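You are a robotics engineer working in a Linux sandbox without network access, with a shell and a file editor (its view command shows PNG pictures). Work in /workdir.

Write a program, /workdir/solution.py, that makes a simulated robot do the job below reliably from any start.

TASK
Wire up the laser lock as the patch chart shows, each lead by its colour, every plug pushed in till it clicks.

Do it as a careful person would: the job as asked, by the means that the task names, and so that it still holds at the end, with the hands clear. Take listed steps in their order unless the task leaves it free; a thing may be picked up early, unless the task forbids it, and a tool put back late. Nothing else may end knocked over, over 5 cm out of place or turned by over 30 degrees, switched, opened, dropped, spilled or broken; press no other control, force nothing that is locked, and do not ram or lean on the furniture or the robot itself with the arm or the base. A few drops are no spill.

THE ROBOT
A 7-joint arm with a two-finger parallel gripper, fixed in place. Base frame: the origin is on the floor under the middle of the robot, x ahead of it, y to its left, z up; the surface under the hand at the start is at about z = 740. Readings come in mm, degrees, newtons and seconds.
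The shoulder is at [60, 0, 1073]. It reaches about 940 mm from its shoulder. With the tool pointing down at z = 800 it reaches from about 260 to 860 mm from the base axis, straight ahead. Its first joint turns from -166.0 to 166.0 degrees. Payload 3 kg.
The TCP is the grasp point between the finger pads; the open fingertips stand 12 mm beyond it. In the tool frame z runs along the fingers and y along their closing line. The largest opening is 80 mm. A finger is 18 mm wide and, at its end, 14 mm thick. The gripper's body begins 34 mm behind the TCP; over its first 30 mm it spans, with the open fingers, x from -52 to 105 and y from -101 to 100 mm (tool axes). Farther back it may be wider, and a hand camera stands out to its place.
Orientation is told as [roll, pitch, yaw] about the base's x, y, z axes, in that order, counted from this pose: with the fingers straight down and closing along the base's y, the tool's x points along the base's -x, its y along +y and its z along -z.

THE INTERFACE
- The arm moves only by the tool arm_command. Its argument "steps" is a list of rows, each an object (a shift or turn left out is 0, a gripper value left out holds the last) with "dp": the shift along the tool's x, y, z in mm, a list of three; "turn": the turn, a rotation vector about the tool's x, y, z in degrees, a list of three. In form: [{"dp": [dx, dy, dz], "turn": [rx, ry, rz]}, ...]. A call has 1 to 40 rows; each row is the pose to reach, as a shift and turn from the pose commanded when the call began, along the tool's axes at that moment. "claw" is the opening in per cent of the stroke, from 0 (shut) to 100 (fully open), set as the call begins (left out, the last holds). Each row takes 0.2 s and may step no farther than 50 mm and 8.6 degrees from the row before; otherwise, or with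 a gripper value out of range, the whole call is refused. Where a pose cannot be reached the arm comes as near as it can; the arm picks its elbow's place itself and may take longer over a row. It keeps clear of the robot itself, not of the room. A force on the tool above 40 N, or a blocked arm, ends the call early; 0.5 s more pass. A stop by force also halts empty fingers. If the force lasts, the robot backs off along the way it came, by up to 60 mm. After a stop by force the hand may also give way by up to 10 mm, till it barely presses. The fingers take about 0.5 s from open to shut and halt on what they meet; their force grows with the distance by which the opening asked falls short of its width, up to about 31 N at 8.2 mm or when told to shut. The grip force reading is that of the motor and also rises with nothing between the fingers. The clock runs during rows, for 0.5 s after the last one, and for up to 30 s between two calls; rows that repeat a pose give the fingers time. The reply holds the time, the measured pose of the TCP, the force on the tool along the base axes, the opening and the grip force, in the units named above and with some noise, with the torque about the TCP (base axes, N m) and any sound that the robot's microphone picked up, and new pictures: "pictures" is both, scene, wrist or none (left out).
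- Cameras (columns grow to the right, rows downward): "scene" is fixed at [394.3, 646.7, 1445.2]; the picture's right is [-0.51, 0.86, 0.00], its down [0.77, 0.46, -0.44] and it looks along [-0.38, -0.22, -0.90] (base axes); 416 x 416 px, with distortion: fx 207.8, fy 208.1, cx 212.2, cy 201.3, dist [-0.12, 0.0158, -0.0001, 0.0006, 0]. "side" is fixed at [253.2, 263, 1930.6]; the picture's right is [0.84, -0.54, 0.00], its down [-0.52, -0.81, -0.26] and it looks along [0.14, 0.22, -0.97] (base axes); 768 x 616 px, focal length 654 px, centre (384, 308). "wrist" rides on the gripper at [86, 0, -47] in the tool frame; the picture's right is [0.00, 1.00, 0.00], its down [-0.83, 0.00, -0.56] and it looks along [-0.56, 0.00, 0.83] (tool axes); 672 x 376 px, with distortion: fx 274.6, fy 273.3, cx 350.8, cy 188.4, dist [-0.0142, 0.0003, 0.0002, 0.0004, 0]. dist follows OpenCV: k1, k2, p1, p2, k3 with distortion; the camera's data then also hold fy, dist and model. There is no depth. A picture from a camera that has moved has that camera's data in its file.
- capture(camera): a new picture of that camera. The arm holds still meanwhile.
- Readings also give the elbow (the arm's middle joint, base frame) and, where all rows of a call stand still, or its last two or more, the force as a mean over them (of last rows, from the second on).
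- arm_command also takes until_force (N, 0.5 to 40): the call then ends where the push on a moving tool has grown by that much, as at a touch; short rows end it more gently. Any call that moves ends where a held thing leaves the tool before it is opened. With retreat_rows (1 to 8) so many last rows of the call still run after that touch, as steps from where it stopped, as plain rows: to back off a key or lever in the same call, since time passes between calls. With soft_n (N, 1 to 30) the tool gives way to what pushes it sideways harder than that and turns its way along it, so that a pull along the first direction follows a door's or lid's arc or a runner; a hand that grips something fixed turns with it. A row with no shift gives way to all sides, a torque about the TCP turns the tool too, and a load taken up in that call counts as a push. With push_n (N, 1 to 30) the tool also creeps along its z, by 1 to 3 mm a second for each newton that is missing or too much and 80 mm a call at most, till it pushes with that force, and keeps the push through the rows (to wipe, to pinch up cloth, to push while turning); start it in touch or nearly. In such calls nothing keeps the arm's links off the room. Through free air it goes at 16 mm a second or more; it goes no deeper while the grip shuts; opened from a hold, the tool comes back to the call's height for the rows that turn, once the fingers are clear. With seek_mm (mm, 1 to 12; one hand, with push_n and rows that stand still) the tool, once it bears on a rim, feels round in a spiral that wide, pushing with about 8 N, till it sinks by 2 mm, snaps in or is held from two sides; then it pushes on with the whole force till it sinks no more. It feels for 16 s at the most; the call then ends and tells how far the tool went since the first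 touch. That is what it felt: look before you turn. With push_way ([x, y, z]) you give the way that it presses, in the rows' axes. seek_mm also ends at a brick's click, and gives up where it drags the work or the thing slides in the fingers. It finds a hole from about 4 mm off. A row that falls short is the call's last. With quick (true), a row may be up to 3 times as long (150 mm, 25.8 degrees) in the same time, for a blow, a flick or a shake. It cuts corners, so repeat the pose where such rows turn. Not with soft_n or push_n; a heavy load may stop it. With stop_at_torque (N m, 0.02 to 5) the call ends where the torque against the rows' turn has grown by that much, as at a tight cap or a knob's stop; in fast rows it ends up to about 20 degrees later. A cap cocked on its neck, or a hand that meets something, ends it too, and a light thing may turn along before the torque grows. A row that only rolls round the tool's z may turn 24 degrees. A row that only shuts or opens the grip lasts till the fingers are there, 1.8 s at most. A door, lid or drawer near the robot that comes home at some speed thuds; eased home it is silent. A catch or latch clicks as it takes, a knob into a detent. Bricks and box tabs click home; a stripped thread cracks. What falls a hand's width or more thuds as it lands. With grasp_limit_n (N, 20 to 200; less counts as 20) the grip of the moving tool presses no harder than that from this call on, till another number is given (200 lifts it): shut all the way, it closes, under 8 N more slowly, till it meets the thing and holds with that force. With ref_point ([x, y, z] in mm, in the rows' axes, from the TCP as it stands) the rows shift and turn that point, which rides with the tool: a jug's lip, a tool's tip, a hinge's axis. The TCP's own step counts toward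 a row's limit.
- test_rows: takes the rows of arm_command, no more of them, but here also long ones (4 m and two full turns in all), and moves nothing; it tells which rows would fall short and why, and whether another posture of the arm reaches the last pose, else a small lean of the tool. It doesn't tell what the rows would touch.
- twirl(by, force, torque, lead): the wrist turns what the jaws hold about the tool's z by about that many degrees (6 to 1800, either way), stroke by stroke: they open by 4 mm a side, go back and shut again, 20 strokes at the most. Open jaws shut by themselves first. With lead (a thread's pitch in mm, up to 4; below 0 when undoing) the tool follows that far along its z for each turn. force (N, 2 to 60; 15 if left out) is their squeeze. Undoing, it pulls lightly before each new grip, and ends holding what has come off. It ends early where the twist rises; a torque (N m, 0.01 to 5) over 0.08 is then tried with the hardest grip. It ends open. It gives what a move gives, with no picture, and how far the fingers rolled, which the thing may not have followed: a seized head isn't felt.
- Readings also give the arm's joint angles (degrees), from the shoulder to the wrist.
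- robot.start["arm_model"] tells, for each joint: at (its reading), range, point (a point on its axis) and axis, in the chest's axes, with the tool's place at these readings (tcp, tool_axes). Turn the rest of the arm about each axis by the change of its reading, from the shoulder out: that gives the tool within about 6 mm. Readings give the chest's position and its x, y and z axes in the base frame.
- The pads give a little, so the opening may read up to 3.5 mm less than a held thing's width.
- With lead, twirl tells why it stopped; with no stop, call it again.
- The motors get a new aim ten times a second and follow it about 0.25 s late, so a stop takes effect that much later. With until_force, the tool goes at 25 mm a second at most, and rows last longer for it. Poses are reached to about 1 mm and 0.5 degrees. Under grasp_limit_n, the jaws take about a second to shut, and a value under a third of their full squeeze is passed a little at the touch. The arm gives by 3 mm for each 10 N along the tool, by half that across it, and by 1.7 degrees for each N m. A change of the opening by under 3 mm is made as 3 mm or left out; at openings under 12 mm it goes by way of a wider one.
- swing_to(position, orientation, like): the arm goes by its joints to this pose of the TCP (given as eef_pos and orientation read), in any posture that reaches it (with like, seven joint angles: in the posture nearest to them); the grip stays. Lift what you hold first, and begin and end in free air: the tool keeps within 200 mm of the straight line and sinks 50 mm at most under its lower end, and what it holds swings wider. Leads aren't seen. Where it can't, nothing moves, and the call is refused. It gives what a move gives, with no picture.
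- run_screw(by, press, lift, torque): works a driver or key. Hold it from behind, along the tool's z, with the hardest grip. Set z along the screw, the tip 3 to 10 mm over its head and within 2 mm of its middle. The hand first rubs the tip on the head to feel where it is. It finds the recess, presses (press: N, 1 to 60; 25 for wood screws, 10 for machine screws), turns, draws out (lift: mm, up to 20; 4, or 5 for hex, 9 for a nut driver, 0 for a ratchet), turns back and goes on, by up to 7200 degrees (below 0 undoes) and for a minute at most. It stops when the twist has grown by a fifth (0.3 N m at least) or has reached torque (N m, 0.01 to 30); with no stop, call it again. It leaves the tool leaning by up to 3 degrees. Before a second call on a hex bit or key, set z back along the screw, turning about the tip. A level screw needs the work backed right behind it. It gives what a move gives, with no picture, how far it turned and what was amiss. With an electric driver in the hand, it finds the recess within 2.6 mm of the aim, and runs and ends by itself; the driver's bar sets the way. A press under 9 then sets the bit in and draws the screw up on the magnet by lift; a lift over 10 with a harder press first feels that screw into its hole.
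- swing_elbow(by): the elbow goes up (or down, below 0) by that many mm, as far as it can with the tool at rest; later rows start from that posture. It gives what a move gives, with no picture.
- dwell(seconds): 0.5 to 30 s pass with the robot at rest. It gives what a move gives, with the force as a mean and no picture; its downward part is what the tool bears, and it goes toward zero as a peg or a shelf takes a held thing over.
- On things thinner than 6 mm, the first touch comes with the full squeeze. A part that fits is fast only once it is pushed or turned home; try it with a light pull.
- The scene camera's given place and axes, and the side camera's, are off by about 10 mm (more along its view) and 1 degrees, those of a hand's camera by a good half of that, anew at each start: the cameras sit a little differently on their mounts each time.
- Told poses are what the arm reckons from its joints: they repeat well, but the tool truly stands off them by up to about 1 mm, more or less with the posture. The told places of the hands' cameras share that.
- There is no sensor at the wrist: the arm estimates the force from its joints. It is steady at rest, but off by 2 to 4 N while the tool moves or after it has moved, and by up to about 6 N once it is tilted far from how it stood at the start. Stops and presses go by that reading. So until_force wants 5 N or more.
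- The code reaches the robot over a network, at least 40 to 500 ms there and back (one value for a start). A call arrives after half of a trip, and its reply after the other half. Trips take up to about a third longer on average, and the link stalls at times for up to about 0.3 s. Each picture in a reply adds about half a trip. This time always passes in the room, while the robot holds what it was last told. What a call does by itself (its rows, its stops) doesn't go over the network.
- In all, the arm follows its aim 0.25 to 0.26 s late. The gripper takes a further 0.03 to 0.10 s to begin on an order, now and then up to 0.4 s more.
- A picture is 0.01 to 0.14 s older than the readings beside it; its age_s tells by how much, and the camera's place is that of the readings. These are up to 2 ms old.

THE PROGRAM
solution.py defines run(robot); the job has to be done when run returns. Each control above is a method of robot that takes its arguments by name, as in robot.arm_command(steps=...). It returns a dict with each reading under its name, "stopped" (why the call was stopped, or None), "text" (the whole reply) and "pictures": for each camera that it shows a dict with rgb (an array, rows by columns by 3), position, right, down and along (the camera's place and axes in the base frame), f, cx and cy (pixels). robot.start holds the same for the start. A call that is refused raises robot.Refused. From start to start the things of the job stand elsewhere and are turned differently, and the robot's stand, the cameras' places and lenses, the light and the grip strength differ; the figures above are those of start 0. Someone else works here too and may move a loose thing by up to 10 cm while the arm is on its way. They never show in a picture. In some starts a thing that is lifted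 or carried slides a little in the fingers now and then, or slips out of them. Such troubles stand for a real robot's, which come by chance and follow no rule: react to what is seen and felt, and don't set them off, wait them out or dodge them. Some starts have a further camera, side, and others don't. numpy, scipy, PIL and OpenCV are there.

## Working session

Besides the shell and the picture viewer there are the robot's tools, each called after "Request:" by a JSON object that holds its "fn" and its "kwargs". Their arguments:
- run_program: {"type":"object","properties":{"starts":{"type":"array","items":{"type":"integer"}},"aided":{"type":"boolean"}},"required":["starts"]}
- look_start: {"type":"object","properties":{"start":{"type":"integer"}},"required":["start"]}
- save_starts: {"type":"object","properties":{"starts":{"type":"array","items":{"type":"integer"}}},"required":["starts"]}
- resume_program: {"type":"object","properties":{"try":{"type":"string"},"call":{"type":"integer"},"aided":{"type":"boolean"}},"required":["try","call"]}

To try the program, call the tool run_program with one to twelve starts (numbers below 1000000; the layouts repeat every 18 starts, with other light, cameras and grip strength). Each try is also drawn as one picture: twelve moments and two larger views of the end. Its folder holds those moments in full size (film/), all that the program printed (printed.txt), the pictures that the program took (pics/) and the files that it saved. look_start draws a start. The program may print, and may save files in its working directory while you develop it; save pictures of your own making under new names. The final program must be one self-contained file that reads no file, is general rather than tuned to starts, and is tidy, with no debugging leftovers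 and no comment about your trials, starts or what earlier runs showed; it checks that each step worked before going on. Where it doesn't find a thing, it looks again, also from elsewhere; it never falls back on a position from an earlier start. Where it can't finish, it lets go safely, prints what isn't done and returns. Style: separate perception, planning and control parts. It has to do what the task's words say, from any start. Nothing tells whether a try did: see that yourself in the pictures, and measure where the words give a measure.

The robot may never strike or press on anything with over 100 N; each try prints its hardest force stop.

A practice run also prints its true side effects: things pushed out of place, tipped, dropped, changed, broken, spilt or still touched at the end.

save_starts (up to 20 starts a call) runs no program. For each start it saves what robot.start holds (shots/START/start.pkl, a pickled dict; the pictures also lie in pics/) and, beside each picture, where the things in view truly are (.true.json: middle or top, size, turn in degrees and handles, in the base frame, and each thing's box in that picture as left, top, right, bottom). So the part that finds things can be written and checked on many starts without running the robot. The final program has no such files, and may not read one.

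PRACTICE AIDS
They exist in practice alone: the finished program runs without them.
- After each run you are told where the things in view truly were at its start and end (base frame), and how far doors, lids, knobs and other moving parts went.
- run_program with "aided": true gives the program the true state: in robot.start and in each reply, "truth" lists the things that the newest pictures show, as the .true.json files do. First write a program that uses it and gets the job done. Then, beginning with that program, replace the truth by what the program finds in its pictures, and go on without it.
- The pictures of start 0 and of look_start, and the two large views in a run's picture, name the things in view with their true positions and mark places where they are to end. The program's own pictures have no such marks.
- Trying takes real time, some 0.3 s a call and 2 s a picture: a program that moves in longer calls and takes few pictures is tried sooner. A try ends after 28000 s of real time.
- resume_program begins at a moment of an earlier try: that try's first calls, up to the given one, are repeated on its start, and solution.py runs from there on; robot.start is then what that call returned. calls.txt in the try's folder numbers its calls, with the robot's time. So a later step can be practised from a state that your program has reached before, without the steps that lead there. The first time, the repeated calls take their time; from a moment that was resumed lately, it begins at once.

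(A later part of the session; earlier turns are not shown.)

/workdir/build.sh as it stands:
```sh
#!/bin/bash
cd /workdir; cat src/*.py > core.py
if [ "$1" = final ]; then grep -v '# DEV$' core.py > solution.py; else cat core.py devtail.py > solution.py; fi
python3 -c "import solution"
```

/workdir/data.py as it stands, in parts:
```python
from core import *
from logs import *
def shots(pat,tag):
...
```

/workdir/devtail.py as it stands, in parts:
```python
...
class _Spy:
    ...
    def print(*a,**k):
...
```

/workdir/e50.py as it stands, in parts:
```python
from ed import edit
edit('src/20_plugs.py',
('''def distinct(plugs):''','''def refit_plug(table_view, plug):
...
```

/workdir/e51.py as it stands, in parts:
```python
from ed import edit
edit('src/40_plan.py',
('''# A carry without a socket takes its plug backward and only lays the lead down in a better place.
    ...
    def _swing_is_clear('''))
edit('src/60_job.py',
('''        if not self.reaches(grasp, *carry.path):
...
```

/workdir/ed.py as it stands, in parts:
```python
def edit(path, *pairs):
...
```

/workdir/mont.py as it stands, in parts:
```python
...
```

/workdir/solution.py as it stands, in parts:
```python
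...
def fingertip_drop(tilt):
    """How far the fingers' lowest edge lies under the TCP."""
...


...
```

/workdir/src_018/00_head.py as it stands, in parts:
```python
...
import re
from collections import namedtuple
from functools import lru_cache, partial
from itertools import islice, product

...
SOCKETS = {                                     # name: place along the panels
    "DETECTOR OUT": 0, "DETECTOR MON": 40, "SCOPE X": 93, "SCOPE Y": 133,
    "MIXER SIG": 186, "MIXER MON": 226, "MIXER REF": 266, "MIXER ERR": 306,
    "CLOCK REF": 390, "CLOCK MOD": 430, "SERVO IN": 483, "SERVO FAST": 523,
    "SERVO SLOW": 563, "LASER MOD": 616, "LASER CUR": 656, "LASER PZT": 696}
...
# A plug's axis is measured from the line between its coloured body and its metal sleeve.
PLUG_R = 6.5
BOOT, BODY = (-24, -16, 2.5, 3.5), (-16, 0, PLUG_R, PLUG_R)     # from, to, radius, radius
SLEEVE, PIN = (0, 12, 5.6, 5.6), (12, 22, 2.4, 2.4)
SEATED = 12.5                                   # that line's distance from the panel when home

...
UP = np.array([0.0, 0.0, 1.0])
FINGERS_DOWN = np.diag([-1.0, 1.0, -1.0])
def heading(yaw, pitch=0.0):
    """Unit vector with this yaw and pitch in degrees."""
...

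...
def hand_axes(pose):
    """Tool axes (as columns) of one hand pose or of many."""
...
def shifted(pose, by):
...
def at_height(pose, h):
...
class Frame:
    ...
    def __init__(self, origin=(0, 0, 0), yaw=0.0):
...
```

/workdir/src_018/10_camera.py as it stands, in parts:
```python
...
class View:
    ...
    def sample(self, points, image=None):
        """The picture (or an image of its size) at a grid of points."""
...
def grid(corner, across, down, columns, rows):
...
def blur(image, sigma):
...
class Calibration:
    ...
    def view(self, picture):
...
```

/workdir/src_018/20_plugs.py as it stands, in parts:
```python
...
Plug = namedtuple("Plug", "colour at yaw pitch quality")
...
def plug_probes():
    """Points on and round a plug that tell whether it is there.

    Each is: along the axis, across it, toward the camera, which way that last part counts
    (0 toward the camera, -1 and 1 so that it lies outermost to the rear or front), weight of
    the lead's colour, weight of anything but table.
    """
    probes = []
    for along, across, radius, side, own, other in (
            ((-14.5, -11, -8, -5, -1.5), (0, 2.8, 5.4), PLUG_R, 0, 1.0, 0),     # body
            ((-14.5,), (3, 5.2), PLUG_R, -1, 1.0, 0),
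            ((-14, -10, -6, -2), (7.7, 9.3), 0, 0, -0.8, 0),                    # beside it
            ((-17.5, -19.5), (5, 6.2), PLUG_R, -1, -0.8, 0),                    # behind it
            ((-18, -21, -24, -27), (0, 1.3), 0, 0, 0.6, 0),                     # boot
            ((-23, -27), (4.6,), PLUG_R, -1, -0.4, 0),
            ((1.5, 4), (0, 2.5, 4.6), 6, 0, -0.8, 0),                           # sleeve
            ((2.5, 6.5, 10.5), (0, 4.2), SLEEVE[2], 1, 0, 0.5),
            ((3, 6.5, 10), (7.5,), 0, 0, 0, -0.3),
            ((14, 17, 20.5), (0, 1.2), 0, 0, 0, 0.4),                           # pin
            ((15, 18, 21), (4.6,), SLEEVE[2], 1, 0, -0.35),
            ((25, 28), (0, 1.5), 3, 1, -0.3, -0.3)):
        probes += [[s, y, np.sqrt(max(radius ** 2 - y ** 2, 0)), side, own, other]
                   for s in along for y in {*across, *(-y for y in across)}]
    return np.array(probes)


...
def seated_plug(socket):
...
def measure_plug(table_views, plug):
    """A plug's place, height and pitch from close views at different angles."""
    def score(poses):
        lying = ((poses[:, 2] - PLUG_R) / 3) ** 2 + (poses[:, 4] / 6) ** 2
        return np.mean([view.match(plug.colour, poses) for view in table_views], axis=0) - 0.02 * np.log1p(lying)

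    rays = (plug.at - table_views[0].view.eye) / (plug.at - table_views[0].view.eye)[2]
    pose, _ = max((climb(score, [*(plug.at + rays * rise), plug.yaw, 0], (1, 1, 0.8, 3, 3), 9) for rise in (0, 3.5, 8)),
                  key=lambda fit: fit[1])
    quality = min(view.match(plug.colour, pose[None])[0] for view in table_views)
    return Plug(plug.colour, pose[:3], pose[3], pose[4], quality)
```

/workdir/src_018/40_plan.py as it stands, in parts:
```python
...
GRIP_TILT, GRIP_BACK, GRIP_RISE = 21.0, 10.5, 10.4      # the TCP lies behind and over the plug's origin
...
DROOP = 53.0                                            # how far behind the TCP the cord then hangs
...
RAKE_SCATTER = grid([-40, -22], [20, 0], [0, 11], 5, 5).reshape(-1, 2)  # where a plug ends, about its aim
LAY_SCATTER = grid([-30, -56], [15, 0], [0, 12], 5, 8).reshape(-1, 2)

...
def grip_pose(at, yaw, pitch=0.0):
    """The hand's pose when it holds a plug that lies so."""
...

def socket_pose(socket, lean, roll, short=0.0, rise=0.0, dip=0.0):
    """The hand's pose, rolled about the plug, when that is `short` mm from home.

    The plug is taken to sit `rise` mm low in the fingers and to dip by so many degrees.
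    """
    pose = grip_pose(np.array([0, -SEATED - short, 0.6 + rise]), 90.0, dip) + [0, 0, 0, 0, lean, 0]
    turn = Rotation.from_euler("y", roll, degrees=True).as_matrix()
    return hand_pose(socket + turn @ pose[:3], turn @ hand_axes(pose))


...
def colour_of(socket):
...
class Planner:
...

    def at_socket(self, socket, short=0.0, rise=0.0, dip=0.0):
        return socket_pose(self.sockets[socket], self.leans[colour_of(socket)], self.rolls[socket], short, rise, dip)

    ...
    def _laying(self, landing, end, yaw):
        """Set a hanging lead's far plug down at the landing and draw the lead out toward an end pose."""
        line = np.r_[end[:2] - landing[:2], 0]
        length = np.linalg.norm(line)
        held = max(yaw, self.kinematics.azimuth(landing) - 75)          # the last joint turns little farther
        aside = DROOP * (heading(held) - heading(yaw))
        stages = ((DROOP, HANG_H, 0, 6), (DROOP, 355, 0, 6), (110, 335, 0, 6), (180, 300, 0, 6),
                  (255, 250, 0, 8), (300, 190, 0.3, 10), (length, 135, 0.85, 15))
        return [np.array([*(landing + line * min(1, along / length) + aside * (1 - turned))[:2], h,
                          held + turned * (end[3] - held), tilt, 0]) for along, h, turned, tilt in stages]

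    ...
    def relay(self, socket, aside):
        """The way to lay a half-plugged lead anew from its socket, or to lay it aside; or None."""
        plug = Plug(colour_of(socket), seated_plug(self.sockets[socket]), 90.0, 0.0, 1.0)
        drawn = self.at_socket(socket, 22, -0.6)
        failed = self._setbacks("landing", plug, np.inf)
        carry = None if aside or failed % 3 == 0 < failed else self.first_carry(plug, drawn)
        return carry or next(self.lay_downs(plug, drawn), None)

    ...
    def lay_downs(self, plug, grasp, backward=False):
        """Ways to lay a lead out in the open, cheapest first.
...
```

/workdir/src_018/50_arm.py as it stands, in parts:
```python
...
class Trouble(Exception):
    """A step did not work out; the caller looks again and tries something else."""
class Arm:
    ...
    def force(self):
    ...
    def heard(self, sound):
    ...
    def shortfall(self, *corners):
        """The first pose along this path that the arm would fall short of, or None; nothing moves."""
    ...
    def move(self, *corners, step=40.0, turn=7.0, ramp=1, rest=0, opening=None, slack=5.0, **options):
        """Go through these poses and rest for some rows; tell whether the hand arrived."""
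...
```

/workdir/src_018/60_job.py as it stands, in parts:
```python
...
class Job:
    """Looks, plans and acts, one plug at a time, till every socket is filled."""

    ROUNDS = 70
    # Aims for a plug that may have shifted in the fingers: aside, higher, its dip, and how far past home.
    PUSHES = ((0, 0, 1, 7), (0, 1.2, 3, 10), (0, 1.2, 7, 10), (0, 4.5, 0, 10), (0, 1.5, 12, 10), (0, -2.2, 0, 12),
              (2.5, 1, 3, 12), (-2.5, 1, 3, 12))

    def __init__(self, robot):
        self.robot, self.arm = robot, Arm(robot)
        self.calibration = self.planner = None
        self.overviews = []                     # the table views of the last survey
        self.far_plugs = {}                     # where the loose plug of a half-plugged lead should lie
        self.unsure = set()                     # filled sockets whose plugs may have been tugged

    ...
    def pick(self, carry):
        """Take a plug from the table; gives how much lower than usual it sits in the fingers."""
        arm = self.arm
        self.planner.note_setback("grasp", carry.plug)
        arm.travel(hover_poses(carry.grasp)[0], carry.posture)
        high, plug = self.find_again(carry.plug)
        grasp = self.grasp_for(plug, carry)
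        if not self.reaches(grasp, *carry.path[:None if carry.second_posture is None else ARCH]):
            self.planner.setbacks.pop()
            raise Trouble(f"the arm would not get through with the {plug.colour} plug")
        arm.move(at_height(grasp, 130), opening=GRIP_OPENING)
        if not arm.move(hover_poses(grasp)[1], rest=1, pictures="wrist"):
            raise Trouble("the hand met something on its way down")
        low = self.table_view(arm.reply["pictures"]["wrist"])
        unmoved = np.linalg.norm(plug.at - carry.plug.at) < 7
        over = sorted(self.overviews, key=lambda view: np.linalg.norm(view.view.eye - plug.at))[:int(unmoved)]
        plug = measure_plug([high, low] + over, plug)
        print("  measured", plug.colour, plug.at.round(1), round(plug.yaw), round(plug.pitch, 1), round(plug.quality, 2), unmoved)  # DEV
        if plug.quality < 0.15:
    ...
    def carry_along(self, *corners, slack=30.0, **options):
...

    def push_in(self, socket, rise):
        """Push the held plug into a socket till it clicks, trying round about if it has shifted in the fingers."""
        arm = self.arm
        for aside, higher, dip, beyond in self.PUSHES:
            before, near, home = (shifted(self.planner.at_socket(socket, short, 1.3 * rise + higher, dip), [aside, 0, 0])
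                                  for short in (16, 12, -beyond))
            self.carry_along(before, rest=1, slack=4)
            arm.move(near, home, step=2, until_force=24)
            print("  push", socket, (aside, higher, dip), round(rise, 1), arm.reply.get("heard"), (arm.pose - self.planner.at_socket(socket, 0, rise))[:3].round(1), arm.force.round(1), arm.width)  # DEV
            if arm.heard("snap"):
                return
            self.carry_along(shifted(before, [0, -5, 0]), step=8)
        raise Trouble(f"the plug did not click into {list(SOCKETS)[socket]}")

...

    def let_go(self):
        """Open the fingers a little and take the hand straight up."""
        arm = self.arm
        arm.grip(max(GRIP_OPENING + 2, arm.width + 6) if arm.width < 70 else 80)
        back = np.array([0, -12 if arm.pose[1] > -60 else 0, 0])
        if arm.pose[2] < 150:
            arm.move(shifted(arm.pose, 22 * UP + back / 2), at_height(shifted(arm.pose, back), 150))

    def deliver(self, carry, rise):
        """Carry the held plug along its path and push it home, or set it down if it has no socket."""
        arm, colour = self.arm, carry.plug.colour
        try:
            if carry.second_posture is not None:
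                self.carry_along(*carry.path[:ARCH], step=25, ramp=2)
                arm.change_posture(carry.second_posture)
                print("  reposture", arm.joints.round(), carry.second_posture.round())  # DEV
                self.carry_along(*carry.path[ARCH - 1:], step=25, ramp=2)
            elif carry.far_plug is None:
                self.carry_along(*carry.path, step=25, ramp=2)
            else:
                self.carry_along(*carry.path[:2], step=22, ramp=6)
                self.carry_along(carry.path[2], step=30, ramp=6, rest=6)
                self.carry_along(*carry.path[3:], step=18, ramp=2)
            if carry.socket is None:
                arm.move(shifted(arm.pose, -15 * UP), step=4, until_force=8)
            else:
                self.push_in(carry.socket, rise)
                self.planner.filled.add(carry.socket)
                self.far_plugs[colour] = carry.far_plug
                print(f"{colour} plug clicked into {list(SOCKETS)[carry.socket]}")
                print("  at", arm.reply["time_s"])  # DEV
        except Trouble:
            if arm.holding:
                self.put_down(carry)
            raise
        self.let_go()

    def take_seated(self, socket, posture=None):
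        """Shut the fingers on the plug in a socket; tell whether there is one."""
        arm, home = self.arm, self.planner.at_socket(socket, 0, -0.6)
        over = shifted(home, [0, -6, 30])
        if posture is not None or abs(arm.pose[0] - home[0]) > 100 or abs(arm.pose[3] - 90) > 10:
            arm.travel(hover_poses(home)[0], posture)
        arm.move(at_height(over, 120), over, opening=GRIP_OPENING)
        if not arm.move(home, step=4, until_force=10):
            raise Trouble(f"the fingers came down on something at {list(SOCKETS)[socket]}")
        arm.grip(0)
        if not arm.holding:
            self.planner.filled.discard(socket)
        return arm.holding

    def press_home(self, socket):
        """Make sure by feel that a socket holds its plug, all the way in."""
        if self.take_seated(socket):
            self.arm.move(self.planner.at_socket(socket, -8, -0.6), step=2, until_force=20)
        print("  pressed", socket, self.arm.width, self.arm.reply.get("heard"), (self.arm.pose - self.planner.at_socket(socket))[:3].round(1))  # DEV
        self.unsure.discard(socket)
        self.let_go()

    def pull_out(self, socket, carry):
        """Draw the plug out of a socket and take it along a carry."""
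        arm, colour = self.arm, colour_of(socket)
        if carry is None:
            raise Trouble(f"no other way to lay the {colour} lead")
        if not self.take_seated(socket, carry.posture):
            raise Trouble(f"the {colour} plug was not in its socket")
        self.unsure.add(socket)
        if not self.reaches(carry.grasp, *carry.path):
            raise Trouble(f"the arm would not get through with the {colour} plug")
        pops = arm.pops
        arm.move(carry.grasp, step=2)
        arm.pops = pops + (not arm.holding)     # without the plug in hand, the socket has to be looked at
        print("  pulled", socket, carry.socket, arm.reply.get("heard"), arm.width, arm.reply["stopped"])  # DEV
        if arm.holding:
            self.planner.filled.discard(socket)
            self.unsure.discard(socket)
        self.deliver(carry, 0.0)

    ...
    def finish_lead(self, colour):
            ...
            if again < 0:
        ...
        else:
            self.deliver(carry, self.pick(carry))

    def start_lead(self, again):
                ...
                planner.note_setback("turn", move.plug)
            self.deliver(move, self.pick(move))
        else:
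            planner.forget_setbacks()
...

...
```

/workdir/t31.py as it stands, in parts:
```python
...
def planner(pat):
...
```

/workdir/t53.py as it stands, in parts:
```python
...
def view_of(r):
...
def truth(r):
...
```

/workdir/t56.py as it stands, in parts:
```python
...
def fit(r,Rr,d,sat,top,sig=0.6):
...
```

```bash
cd /workdir && cat > t57.py <<'E'
from t56 import *
E=[]
for r in R:
    o,s,c=fit(r,6.3,.45,.5,0); t=truth(r)
    E.append([r['k'],r['snap'],(c-r['s'])[2],(c-r['s'])[0],o[2],s,t[1] if t else np.nan])
    if not r['snap'] and r['k']<2: print(r['run'],r['n'],r['colour'],r['k'],np.array(E[-1][2:]))
E=np.array(E); ok=E[(E[:,0]==0)&(E[:,1]==1)]
for k,n in ((2,'h'),(3,'u'),(4,'oz'),(5,'score')): print(n,len(ok),np.percentile(ok[:,k],[0,2,5,25,50,75,95,98,100]).round(2).tolist())
print(np.sort(E[:,5])[:10].round(2).tolist())
E
python3 t57.py
```

```text
014_start144 48 blue 0 [-0.6  0.1 -3.4  0.9  3. ]
014_start145 403 green 0 [-1.6  0.1 -3.6  0.8  3. ]
014_start145 406 green 1 [ 0.5  0.2 -3.8  0.8 -1.8]
014_start147 185 black 0 [ 0.3 -1.5  0.2  0.7  nan]
014_start147 188 black 1 [ 2.  -1.3  0.4  0.7  nan]
014_start147 216 black 0 [-0.4 -1.2 -2.   0.7  nan]
016_start149 88 white 0 [ 3.1  0.4  2.6  0.7 -5. ]
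016_start149 91 white 1 [ 5.7 -0.1  2.   0.7 -6. ]
016_start149 151 white 0 [ 3.9 -0.2  1.2  0.8 -4.9]
016_start149 154 white 1 [ 5.8 -0.4  1.   0.7 -5.3]
016_start149 186 white 0 [ 2.8 -0.3  1.   0.8 -7.1]
016_start149 189 white 1 [ 3.8 -0.8  1.   0.7 -6.3]
016_start149 411 red 0 [-0.9 -0.4 -1.8  0.8  6.5]
016_start150 158 white 0 [3.6 0.1 0.4 0.6 0. ]
016_start150 161 white 1 [ 3.9 -0.2 -2.2  0.6  5. ]
016_start158 67 black 0 [-1.4 -0.  -3.2  0.7  nan]
016_start158 498 green 0 [-3.2 -0.2 -4.2  0.9  3. ]
016_start160 118 blue 0 [  4.7  -0.4   4.    0.8 -12. ]
016_start160 121 blue 1 [  7.1   0.8   3.6   0.9 -10.4]
016_start160 267 yellow 0 [-0.2  0.2 -1.4  0.8 -1.1]
h 298 [-1.17, -0.36, -0.02, 0.65, 1.19, 1.67, 2.52, 2.92, 4.87]
u 298 [-1.87, -1.31, -0.97, -0.47, -0.18, 0.13, 0.6, 0.82, 1.33]
oz 298 [-3.2, -2.6, -2.4, -1.4, 0.0, 0.6, 1.6, 1.81, 3.6]
score 298 [0.6, 0.66, 0.68, 0.76, 0.79, 0.83, 0.86, 0.88, 0.9]
[0.57, 0.58, 0.59, 0.6, 0.61, 0.63, 0.64, 0.64, 0.64, 0.65]
```

```bash
cd /workdir && cat > t58.py <<'E'
from t53 import *
from itertools import product
T=[r for r in R if truth(r) is not None and truth(r)[1]>-13]
A=np.radians(np.arange(0,360,7.5))
off=grid([0,-2,-7],[0,0.25,0],[0,0,0.2],17,61).reshape(-1,3)
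exp=np.array([(lambda rel,p:rel[2]+10.4-15*np.sin(np.radians(p))+0.24*(rel[0]-9))(*truth(r)) for r in T]); run=np.array([int(r['run'][-3:]) for r in T])
for Rr,d in ((6.3,.5),(6.45,.5),(6.45,.7),(6.2,.7)):
  D=[]
  for r in T:
    v=view_of(r); hp=r['hp']; G=hand_axes(hp-[0,0,0,0,GRIP_TILT,0])@FINGERS_DOWN
    img=np.log(blur(v.rgb.astype(np.float32),0.6)+8); rear=hp[:3]+G@[GRIP_BACK-16,0,-GRIP_RISE]
    ring=np.c_[0*A,np.sin(A),np.cos(A)]@G.T; C=(rear+off@G.T)[:,None]
    e=v.sample(C+(Rr-d)*ring,img)-v.sample(C+(Rr+d)*ring,img); m=e.mean(axis=2)
    D.append((m.astype(np.float16),np.linalg.norm(e-m[...,None],axis=2).astype(np.float16)))
  for cw,sat,top,pr in product((1,3),(0.25,0.5),(0,40),(0,)):
    W=(np.cos(A)<=np.cos(np.radians(top))+1e-6)
    z=[]
    for m,c in D:
        s=np.tanh(np.hypot(1.73*m.astype(np.float32),cw*c.astype(np.float32))/sat)[:,W].mean(axis=1)-pr*off[:,2]**2; z.append(off[s.argmax(),2])
    res=np.array(z)-exp; b=np.median(res)
    for k in np.unique(run): res[run==k]-=np.median(res[run==k])
    print(Rr,d,cw,sat,top,'bias',b.round(2),np.percentile(res,[0,2,98,100]),res.std().round(2))
E
python3 t58.py
```

```text
6.3 0.5 1 0.25 0 bias 0.08 [-1.1 -0.9  1.   4.2] 0.59
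6.3 0.5 1 0.25 40 bias 0.08 [-1.7 -1.1  1.3 11.3] 1.17
6.3 0.5 1 0.5 0 bias 0.08 [-1.2 -0.9  1.1  4.4] 0.6
6.3 0.5 1 0.5 40 bias 0.05 [-1.6 -1.1  2.6 11.2] 1.16
6.3 0.5 3 0.25 0 bias 0.11 [-1.7 -1.1  1.4  4.1] 0.68
6.3 0.5 3 0.25 40 bias 0.08 [-1.6 -1.3  2.   3.4] 0.72
6.3 0.5 3 0.5 0 bias 0.13 [-1.2 -1.   1.   4.3] 0.56
6.3 0.5 3 0.5 40 bias 0.11 [-1.7 -1.1  1.   3.3] 0.61
6.45 0.5 1 0.25 0 bias -0.01 [-1.3 -1.1  1.3  3.9] 0.57
6.45 0.5 1 0.25 40 bias 0.08 [-1.7 -1.2  1.6 11.4] 1.19
6.45 0.5 1 0.5 0 bias -0.05 [-1.1 -0.9  1.1  3.5] 0.53
6.45 0.5 1 0.5 40 bias 0.08 [-1.6 -0.9  1.  10.9] 0.87
6.45 0.5 3 0.25 0 bias 0.06 [-1.4 -1.   1.3  1.7] 0.58
6.45 0.5 3 0.25 40 bias 0.12 [-1.7 -1.2  1.7  3.3] 0.71
6.45 0.5 3 0.5 0 bias 0.12 [-1.4 -1.   1.3  3.5] 0.58
6.45 0.5 3 0.5 40 bias 0.17 [-1.5 -1.1  1.1  2.8] 0.59
6.45 0.7 1 0.25 0 bias 0.2 [-1.4 -1.2  1.3  4. ] 0.67
6.45 0.7 1 0.25 40 bias 0.2 [-1.7 -1.3  2.7 11.2] 1.06
6.45 0.7 1 0.5 0 bias 0.21 [-1.3 -1.   1.4  4.1] 0.66
6.45 0.7 1 0.5 40 bias 0.19 [-1.7 -1.   2.9 11.3] 1.2
6.45 0.7 3 0.25 0 bias 0.1 [-1.7 -1.3  3.   3.9] 0.89
6.45 0.7 3 0.25 40 bias 0.13 [-1.7 -1.3  2.9  4.6] 0.94
6.45 0.7 3 0.5 0 bias 0.2 [-1.2 -0.9  1.1  2.6] 0.55
6.45 0.7 3 0.5 40 bias 0.17 [-1.7 -1.1  1.2  3.4] 0.66
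6.2 0.7 1 0.25 0 bias 0.26 [-2.1 -1.4  1.2  4.1] 0.71
6.2 0.7 1 0.25 40 bias 0.12 [-1.8 -1.1  2.6 11.2] 1.04
6.2 0.7 1 0.5 0 bias 0.31 [-1.6 -1.   2.6  4.3] 0.7
6.2 0.7 1 0.5 40 bias 0.14 [-1.3 -0.9  2.8 11.2] 0.98
6.2 0.7 3 0.25 0 bias 0.18 [-1.3 -1.2  3.6  4.3] 0.99
6.2 0.7 3 0.25 40 bias 0.03 [-1.7 -1.2  3.5  4.7] 1.01
6.2 0.7 3 0.5 0 bias 0.27 [-1.4 -1.1  2.   4.3] 0.69
6.2 0.7 3 0.5 40 bias 0.14 [-1.5 -1.1  1.5  4.3] 0.69
```

```bash
cd /workdir && cat > e52.py <<'E'
from ed import edit
edit('src/20_plugs.py',
 ('''    return Plug(plug.colour, pose[:3], pose[3], pose[4], quality)

''','''    return Plug(plug.colour, pose[:3], pose[3], pose[4], quality)


def plug_back(view, expected):
    """The middle of the held plug's round back, in the upright plane through the place where it is expected."""
    image = np.log(blur(view.rgb.astype(np.float32), 0.6) + 8)
    spots = grid(expected - [2.5, 0, 7], [0.25, 0, 0], [0, 0, 0.2], 21, 61).reshape(-1, 1, 3)
    ring = heading(np.zeros(48), np.arange(48) * 7.5).T
    edge = view.sample(spots + (PLUG_R - 0.6) * ring, image) - view.sample(spots + (PLUG_R + 0.4) * ring, image)
    edge += edge - edge.mean(axis=2, keepdims=True)                     # a change of tint counts double
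    return spots[np.tanh(np.linalg.norm(edge, axis=2) / 0.45).mean(axis=1).argmax(), 0]

'''))
edit('src/40_plan.py',
 ('LAY_SCATTER = grid([-30, -56], [15, 0], [0, 12], 5, 8)','LAY_SCATTER = grid([-26, -42], [13, 0], [0, 11], 5, 7)'),
 (('def socket_pose(','    turn = Rotation.from_euler("y"'),'''def socket_pose(socket, lean, roll, short=0.0):
    """The hand's pose, leaning further and rolled about the plug, when that is `short` mm from home."""
    pose = grip_pose(np.array([0, -SEATED - short, 0]), 90.0) + [0, 0, 0, 0, lean, 0]
'''),
 ('''    def at_socket(self, socket, short=0.0, rise=0.0, dip=0.0):
        return socket_pose(self.sockets[socket], self.leans[colour_of(socket)], self.rolls[socket], short, rise, dip)''',
  '''    def at_socket(self, socket, short=0.0):
        return socket_pose(self.sockets[socket], self.leans[colour_of(socket)], self.rolls[socket], short)'''),
 ('(DROOP, 355, 0, 6), (110, 335, 0, 6)','(DROOP, 332, 0, 6), (110, 334, 0, 6)'),
 ('''        drawn = self.at_socket(socket, 22, -0.6)
        failed''','''        drawn = self.at_socket(socket, 22)
        failed'''),
 ('''        drawn = self.at_socket(socket, 22, -0.6)
        path''','''        drawn = self.at_socket(socket, 22)
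        path'''),
)
edit('src/60_job.py',
 (('    # Aims for a plug that may','\n    def __init__(self, robot):\n        self.robot, self.arm = robot, Arm'),
  '''    SAG = 1.3                                   # the hand sinks by this much as it pushes
    PIN_SEARCH = (0, 3, -3, 0, 5.5, -5.5, 8, -8)    # lifts that bring the pin of a plug held askew to its hole
'''),
 ('"""Take a plug from the table; gives how much lower than usual it sits in the fingers."""','"""Take a plug from the table."""'),
 ('''        self.planner.setbacks.pop()
        return arm.pose[2] - grip_pose(plug.at, plug.yaw, plug.pitch)[2]
''','''        self.planner.setbacks.pop()
'''),
 (('    def push_in(self','    def let_go('),'''    def lay_out(self, path):
        """Lift a lead till it hangs, still its far plug against the table, and draw the lead out."""
        self.carry_along(*path[:2], step=22, ramp=6)
        self.carry_along(path[2], step=30, ramp=6, rest=1)
        self.carry_along(path[3], step=15, ramp=2, rest=5)
        self.carry_along(*path[4:], step=18, ramp=2)

    def centring(self, socket):
        """Look at the held plug before a socket; gives the shift of the hand that lines the plug's back up with it."""
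        before = self.planner.at_socket(socket, 18)
        self.carry_along(before, step=8, rest=1, slack=4, pictures="wrist")
        expected = seated_plug(self.calibration.sockets[socket]) - [0, 18 + BODY_LENGTH, 0]
        back = plug_back(self.calibration.view(self.arm.reply["pictures"]["wrist"]), expected)
        return (self.arm.pose[:3] - before[:3] + expected - back) * [0.5, 0, 1] + self.SAG * UP

    def push_in(self, socket):
        """Feel the held plug's pin into a socket, which lets the hand set the plug level, and push till it clicks."""
        arm, pushes = self.arm, 0
        for lift in self.PIN_SEARCH:
            shift = self.centring(socket)
            near, fed, home = (shifted(self.planner.at_socket(socket, short), shift) for short in (14, 4, -7 - 2 * pushes))
            self.carry_along(shifted(near, lift * UP), step=4, rest=1, slack=4)
            arm.move(shifted(fed, lift * UP), step=0.8, until_force=8)
            print("  feel", socket, lift, shift.round(1), round(fed[1] - arm.pose[1], 1), arm.reply.get("heard"), arm.force.round(1), arm.width)  # DEV
            if not arm.heard("snap") and arm.pose[1] > fed[1] - 2.5:
                pushes += 1
                arm.move(*[fed] * 2, home, step=2, until_force=24)
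                print("  push", socket, arm.reply.get("heard"), (arm.pose - self.planner.at_socket(socket))[:3].round(1), arm.force.round(1), arm.width)  # DEV
            if arm.heard("snap"):
                return
            self.carry_along(shifted(arm.pose, [0, near[1] - 3 - arm.pose[1], 0]), step=6)
            if pushes > 2:
                break
        raise Trouble(f"the plug did not click into {list(SOCKETS)[socket]}")

    def put_down(self, carry):
        """Lay a plug that is still in the hand back on the table, so that it can be taken anew."""
        arm = self.arm
        if arm.pose[2] < 100 and arm.pose[1] > -70:
            arm.move(shifted(arm.pose, [0, -20, 0]), shifted(arm.pose, [0, -50, 70]), step=15)
        ways = islice(self.planner.lay_downs(carry.plug, arm.pose), 6 if carry.far_plug else 0)
        path = next((way.path for way in ways if arm.shortfall(*way.path) is None), None)
        with suppress(Trouble):
            if path is not None:
                self.lay_out(path)
            else:
                here = np.argmin([np.linalg.norm(pose[:3] - arm.pose[:3]) for pose in carry.path])
                self.carry_along(*carry.path[here::-1], step=22)
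        if arm.holding:
            arm.move(at_height(arm.pose, 19), step=4, until_force=8)

'''),
 ('def deliver(self, carry, rise):','def deliver(self, carry):'),
 ('''                self.carry_along(*carry.path[:2], step=22, ramp=6)
                self.carry_along(carry.path[2], step=30, ramp=6, rest=6)
                self.carry_along(*carry.path[3:], step=18, ramp=2)
''','''                self.lay_out(carry.path)
'''),
 ('self.push_in(carry.socket, rise)','self.push_in(carry.socket)'),
 ('self.planner.at_socket(socket, 0, -0.6)','self.planner.at_socket(socket)'),
 ('self.planner.at_socket(socket, -8, -0.6)','self.planner.at_socket(socket, -8)'),
 ('self.deliver(carry, 0.0)','self.deliver(carry)'),
 ('            self.deliver(carry, self.pick(carry))','            self.pick(carry)\n            self.deliver(carry)'),
 ('            self.deliver(move, self.pick(move))','            self.pick(move)\n            self.deliver(move)'),
)
edit('src/00_head.py',
 ('from collections import namedtuple\n','from collections import namedtuple\nfrom contextlib import suppress\n'),
 ('import lru_cache, partial','import lru_cache'),
 (('PLUG_R = 6.5','SEATED = 12.5'),'PLUG_R, BODY_LENGTH, SLEEVE_R = 6.5, 16.0, 5.6\n'),
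)
E
python3 e52.py && sed -i 's/SLEEVE\[2\]/SLEEVE_R/g' src/20_plugs.py && sed -i 's/^from logs import \*/from logs import *\nBOOT, BODY, SLEEVE, PIN = (-24, -16, 2.5, 3.5), (-16, 0, 6.5, 6.5), (0, 12, 5.6, 5.6), (12, 22, 2.4, 2.4)/' data.py && grep -n "partial\|BOOT\|BODY\b\|PIN\b" src/*.py; ./build.sh && sed -n 30,45p src/00_head.py && sed -n 136,150p src/60_job.py | head -5; sed -n 1,20p src/60_job.py; cat ed.py
```

```text
CHART = {
    "red": ("DETECTOR OUT", "MIXER SIG"), "yellow": ("DETECTOR MON", "SCOPE X"),
    "green": ("MIXER MON", "SCOPE Y"), "white": ("CLOCK REF", "MIXER REF"),
    "blue": ("MIXER ERR", "SERVO IN"), "purple": ("CLOCK MOD", "LASER MOD"),
    "orange": ("SERVO FAST", "LASER CUR"), "black": ("SERVO SLOW", "LASER PZT")}
COLOURS = list(CHART)
PAIRS = {colour: [list(SOCKETS).index(name) for name in names] for colour, names in CHART.items()}
SOCKET_U = np.array(list(SOCKETS.values()), float)
SOCKET_H = 39.9
BOXES = np.array([[-36, -2, 0], [732, 134, 105]], float)    # corners of both boxes together
SHOULDER_H = 333                                # the robot's foot is about level with the table

# A plug's axis is measured from the line between its coloured body and its metal sleeve.
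PLUG_R, BODY_LENGTH, SLEEVE_R = 6.5, 16.0, 5.6
SEATED = 12.5                                   # that line's distance from the panel when home

            raise Trouble("the hand met something on its way down")
        low = self.table_view(arm.reply["pictures"]["wrist"])
        unmoved = np.linalg.norm(plug.at - carry.plug.at) < 7
        over = sorted(self.overviews, key=lambda view: np.linalg.norm(view.view.eye - plug.at))[:int(unmoved)]
        plug = measure_plug([high, low] + over, plug)
# ======================================================================================
# Control: the job
# ======================================================================================

class Job:
    """Looks, plans and acts, one plug at a time, till every socket is filled."""

    ROUNDS = 70
    SAG = 1.3                                   # the hand sinks by this much as it pushes
    PIN_SEARCH = (0, 3, -3, 0, 5.5, -5.5, 8, -8)    # lifts that bring the pin of a plug held askew to its hole

    def __init__(self, robot):
        self.robot, self.arm = robot, Arm(robot)
        self.calibration = self.planner = None
        self.overviews = []                     # the table views of the last survey
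        self.far_plugs = {}                     # where the loose plug of a half-plugged lead should lie
        self.unsure = set()                     # filled sockets whose plugs may have been tugged

    # ---- finding the boxes

def edit(path, *pairs):
    s=open(path).read()
    for old,new in pairs:
        if isinstance(old,tuple):
            a=s.index(old[0]); b=s.index(old[1],a) if old[1] else len(s); s=s[:a]+new+s[b:]
        else:
            assert s.count(old)==1,(path,old,s.count(old)); s=s.replace(old,new)
    open(path,'w').write(s)
```

```bash
cd /workdir && python3 - <<'E'
from ed import edit
edit('src/60_job.py',('arm.move(*[fed] * 2, home,','arm.move(fed, home,'))
E
cat > exp_stress.py <<'E'

_pick,_gf=Job.pick,Job.grasp_for
_N=[0,0]
def pick(self,carry):
    _N[0]+=1; _N[1]=0
    if _N[0]%3==0 and carry.plug.at[1]<-135 and carry.socket is not None:
        _N[1]=(6,-6,10,-9,4,13,-4)[(_N[0]//3+int(abs(self.calibration.frame.origin[0])))%7]; print('  STRESS',_N[1])
    return _pick(self,carry)
def grasp_for(self,plug,carry):
    g=_gf(self,plug,carry); g[4]+=_N[1]; g[2]=max(g[2],fingertip_drop(g[4])+1.5); return g
Job.pick,Job.grasp_for=pick,grasp_for
E
./build.sh && cat exp_stress.py >> solution.py && python3 -c "import solution" && rm -rf src_020 && cp -r src src_020
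```

```text
(no output)
```

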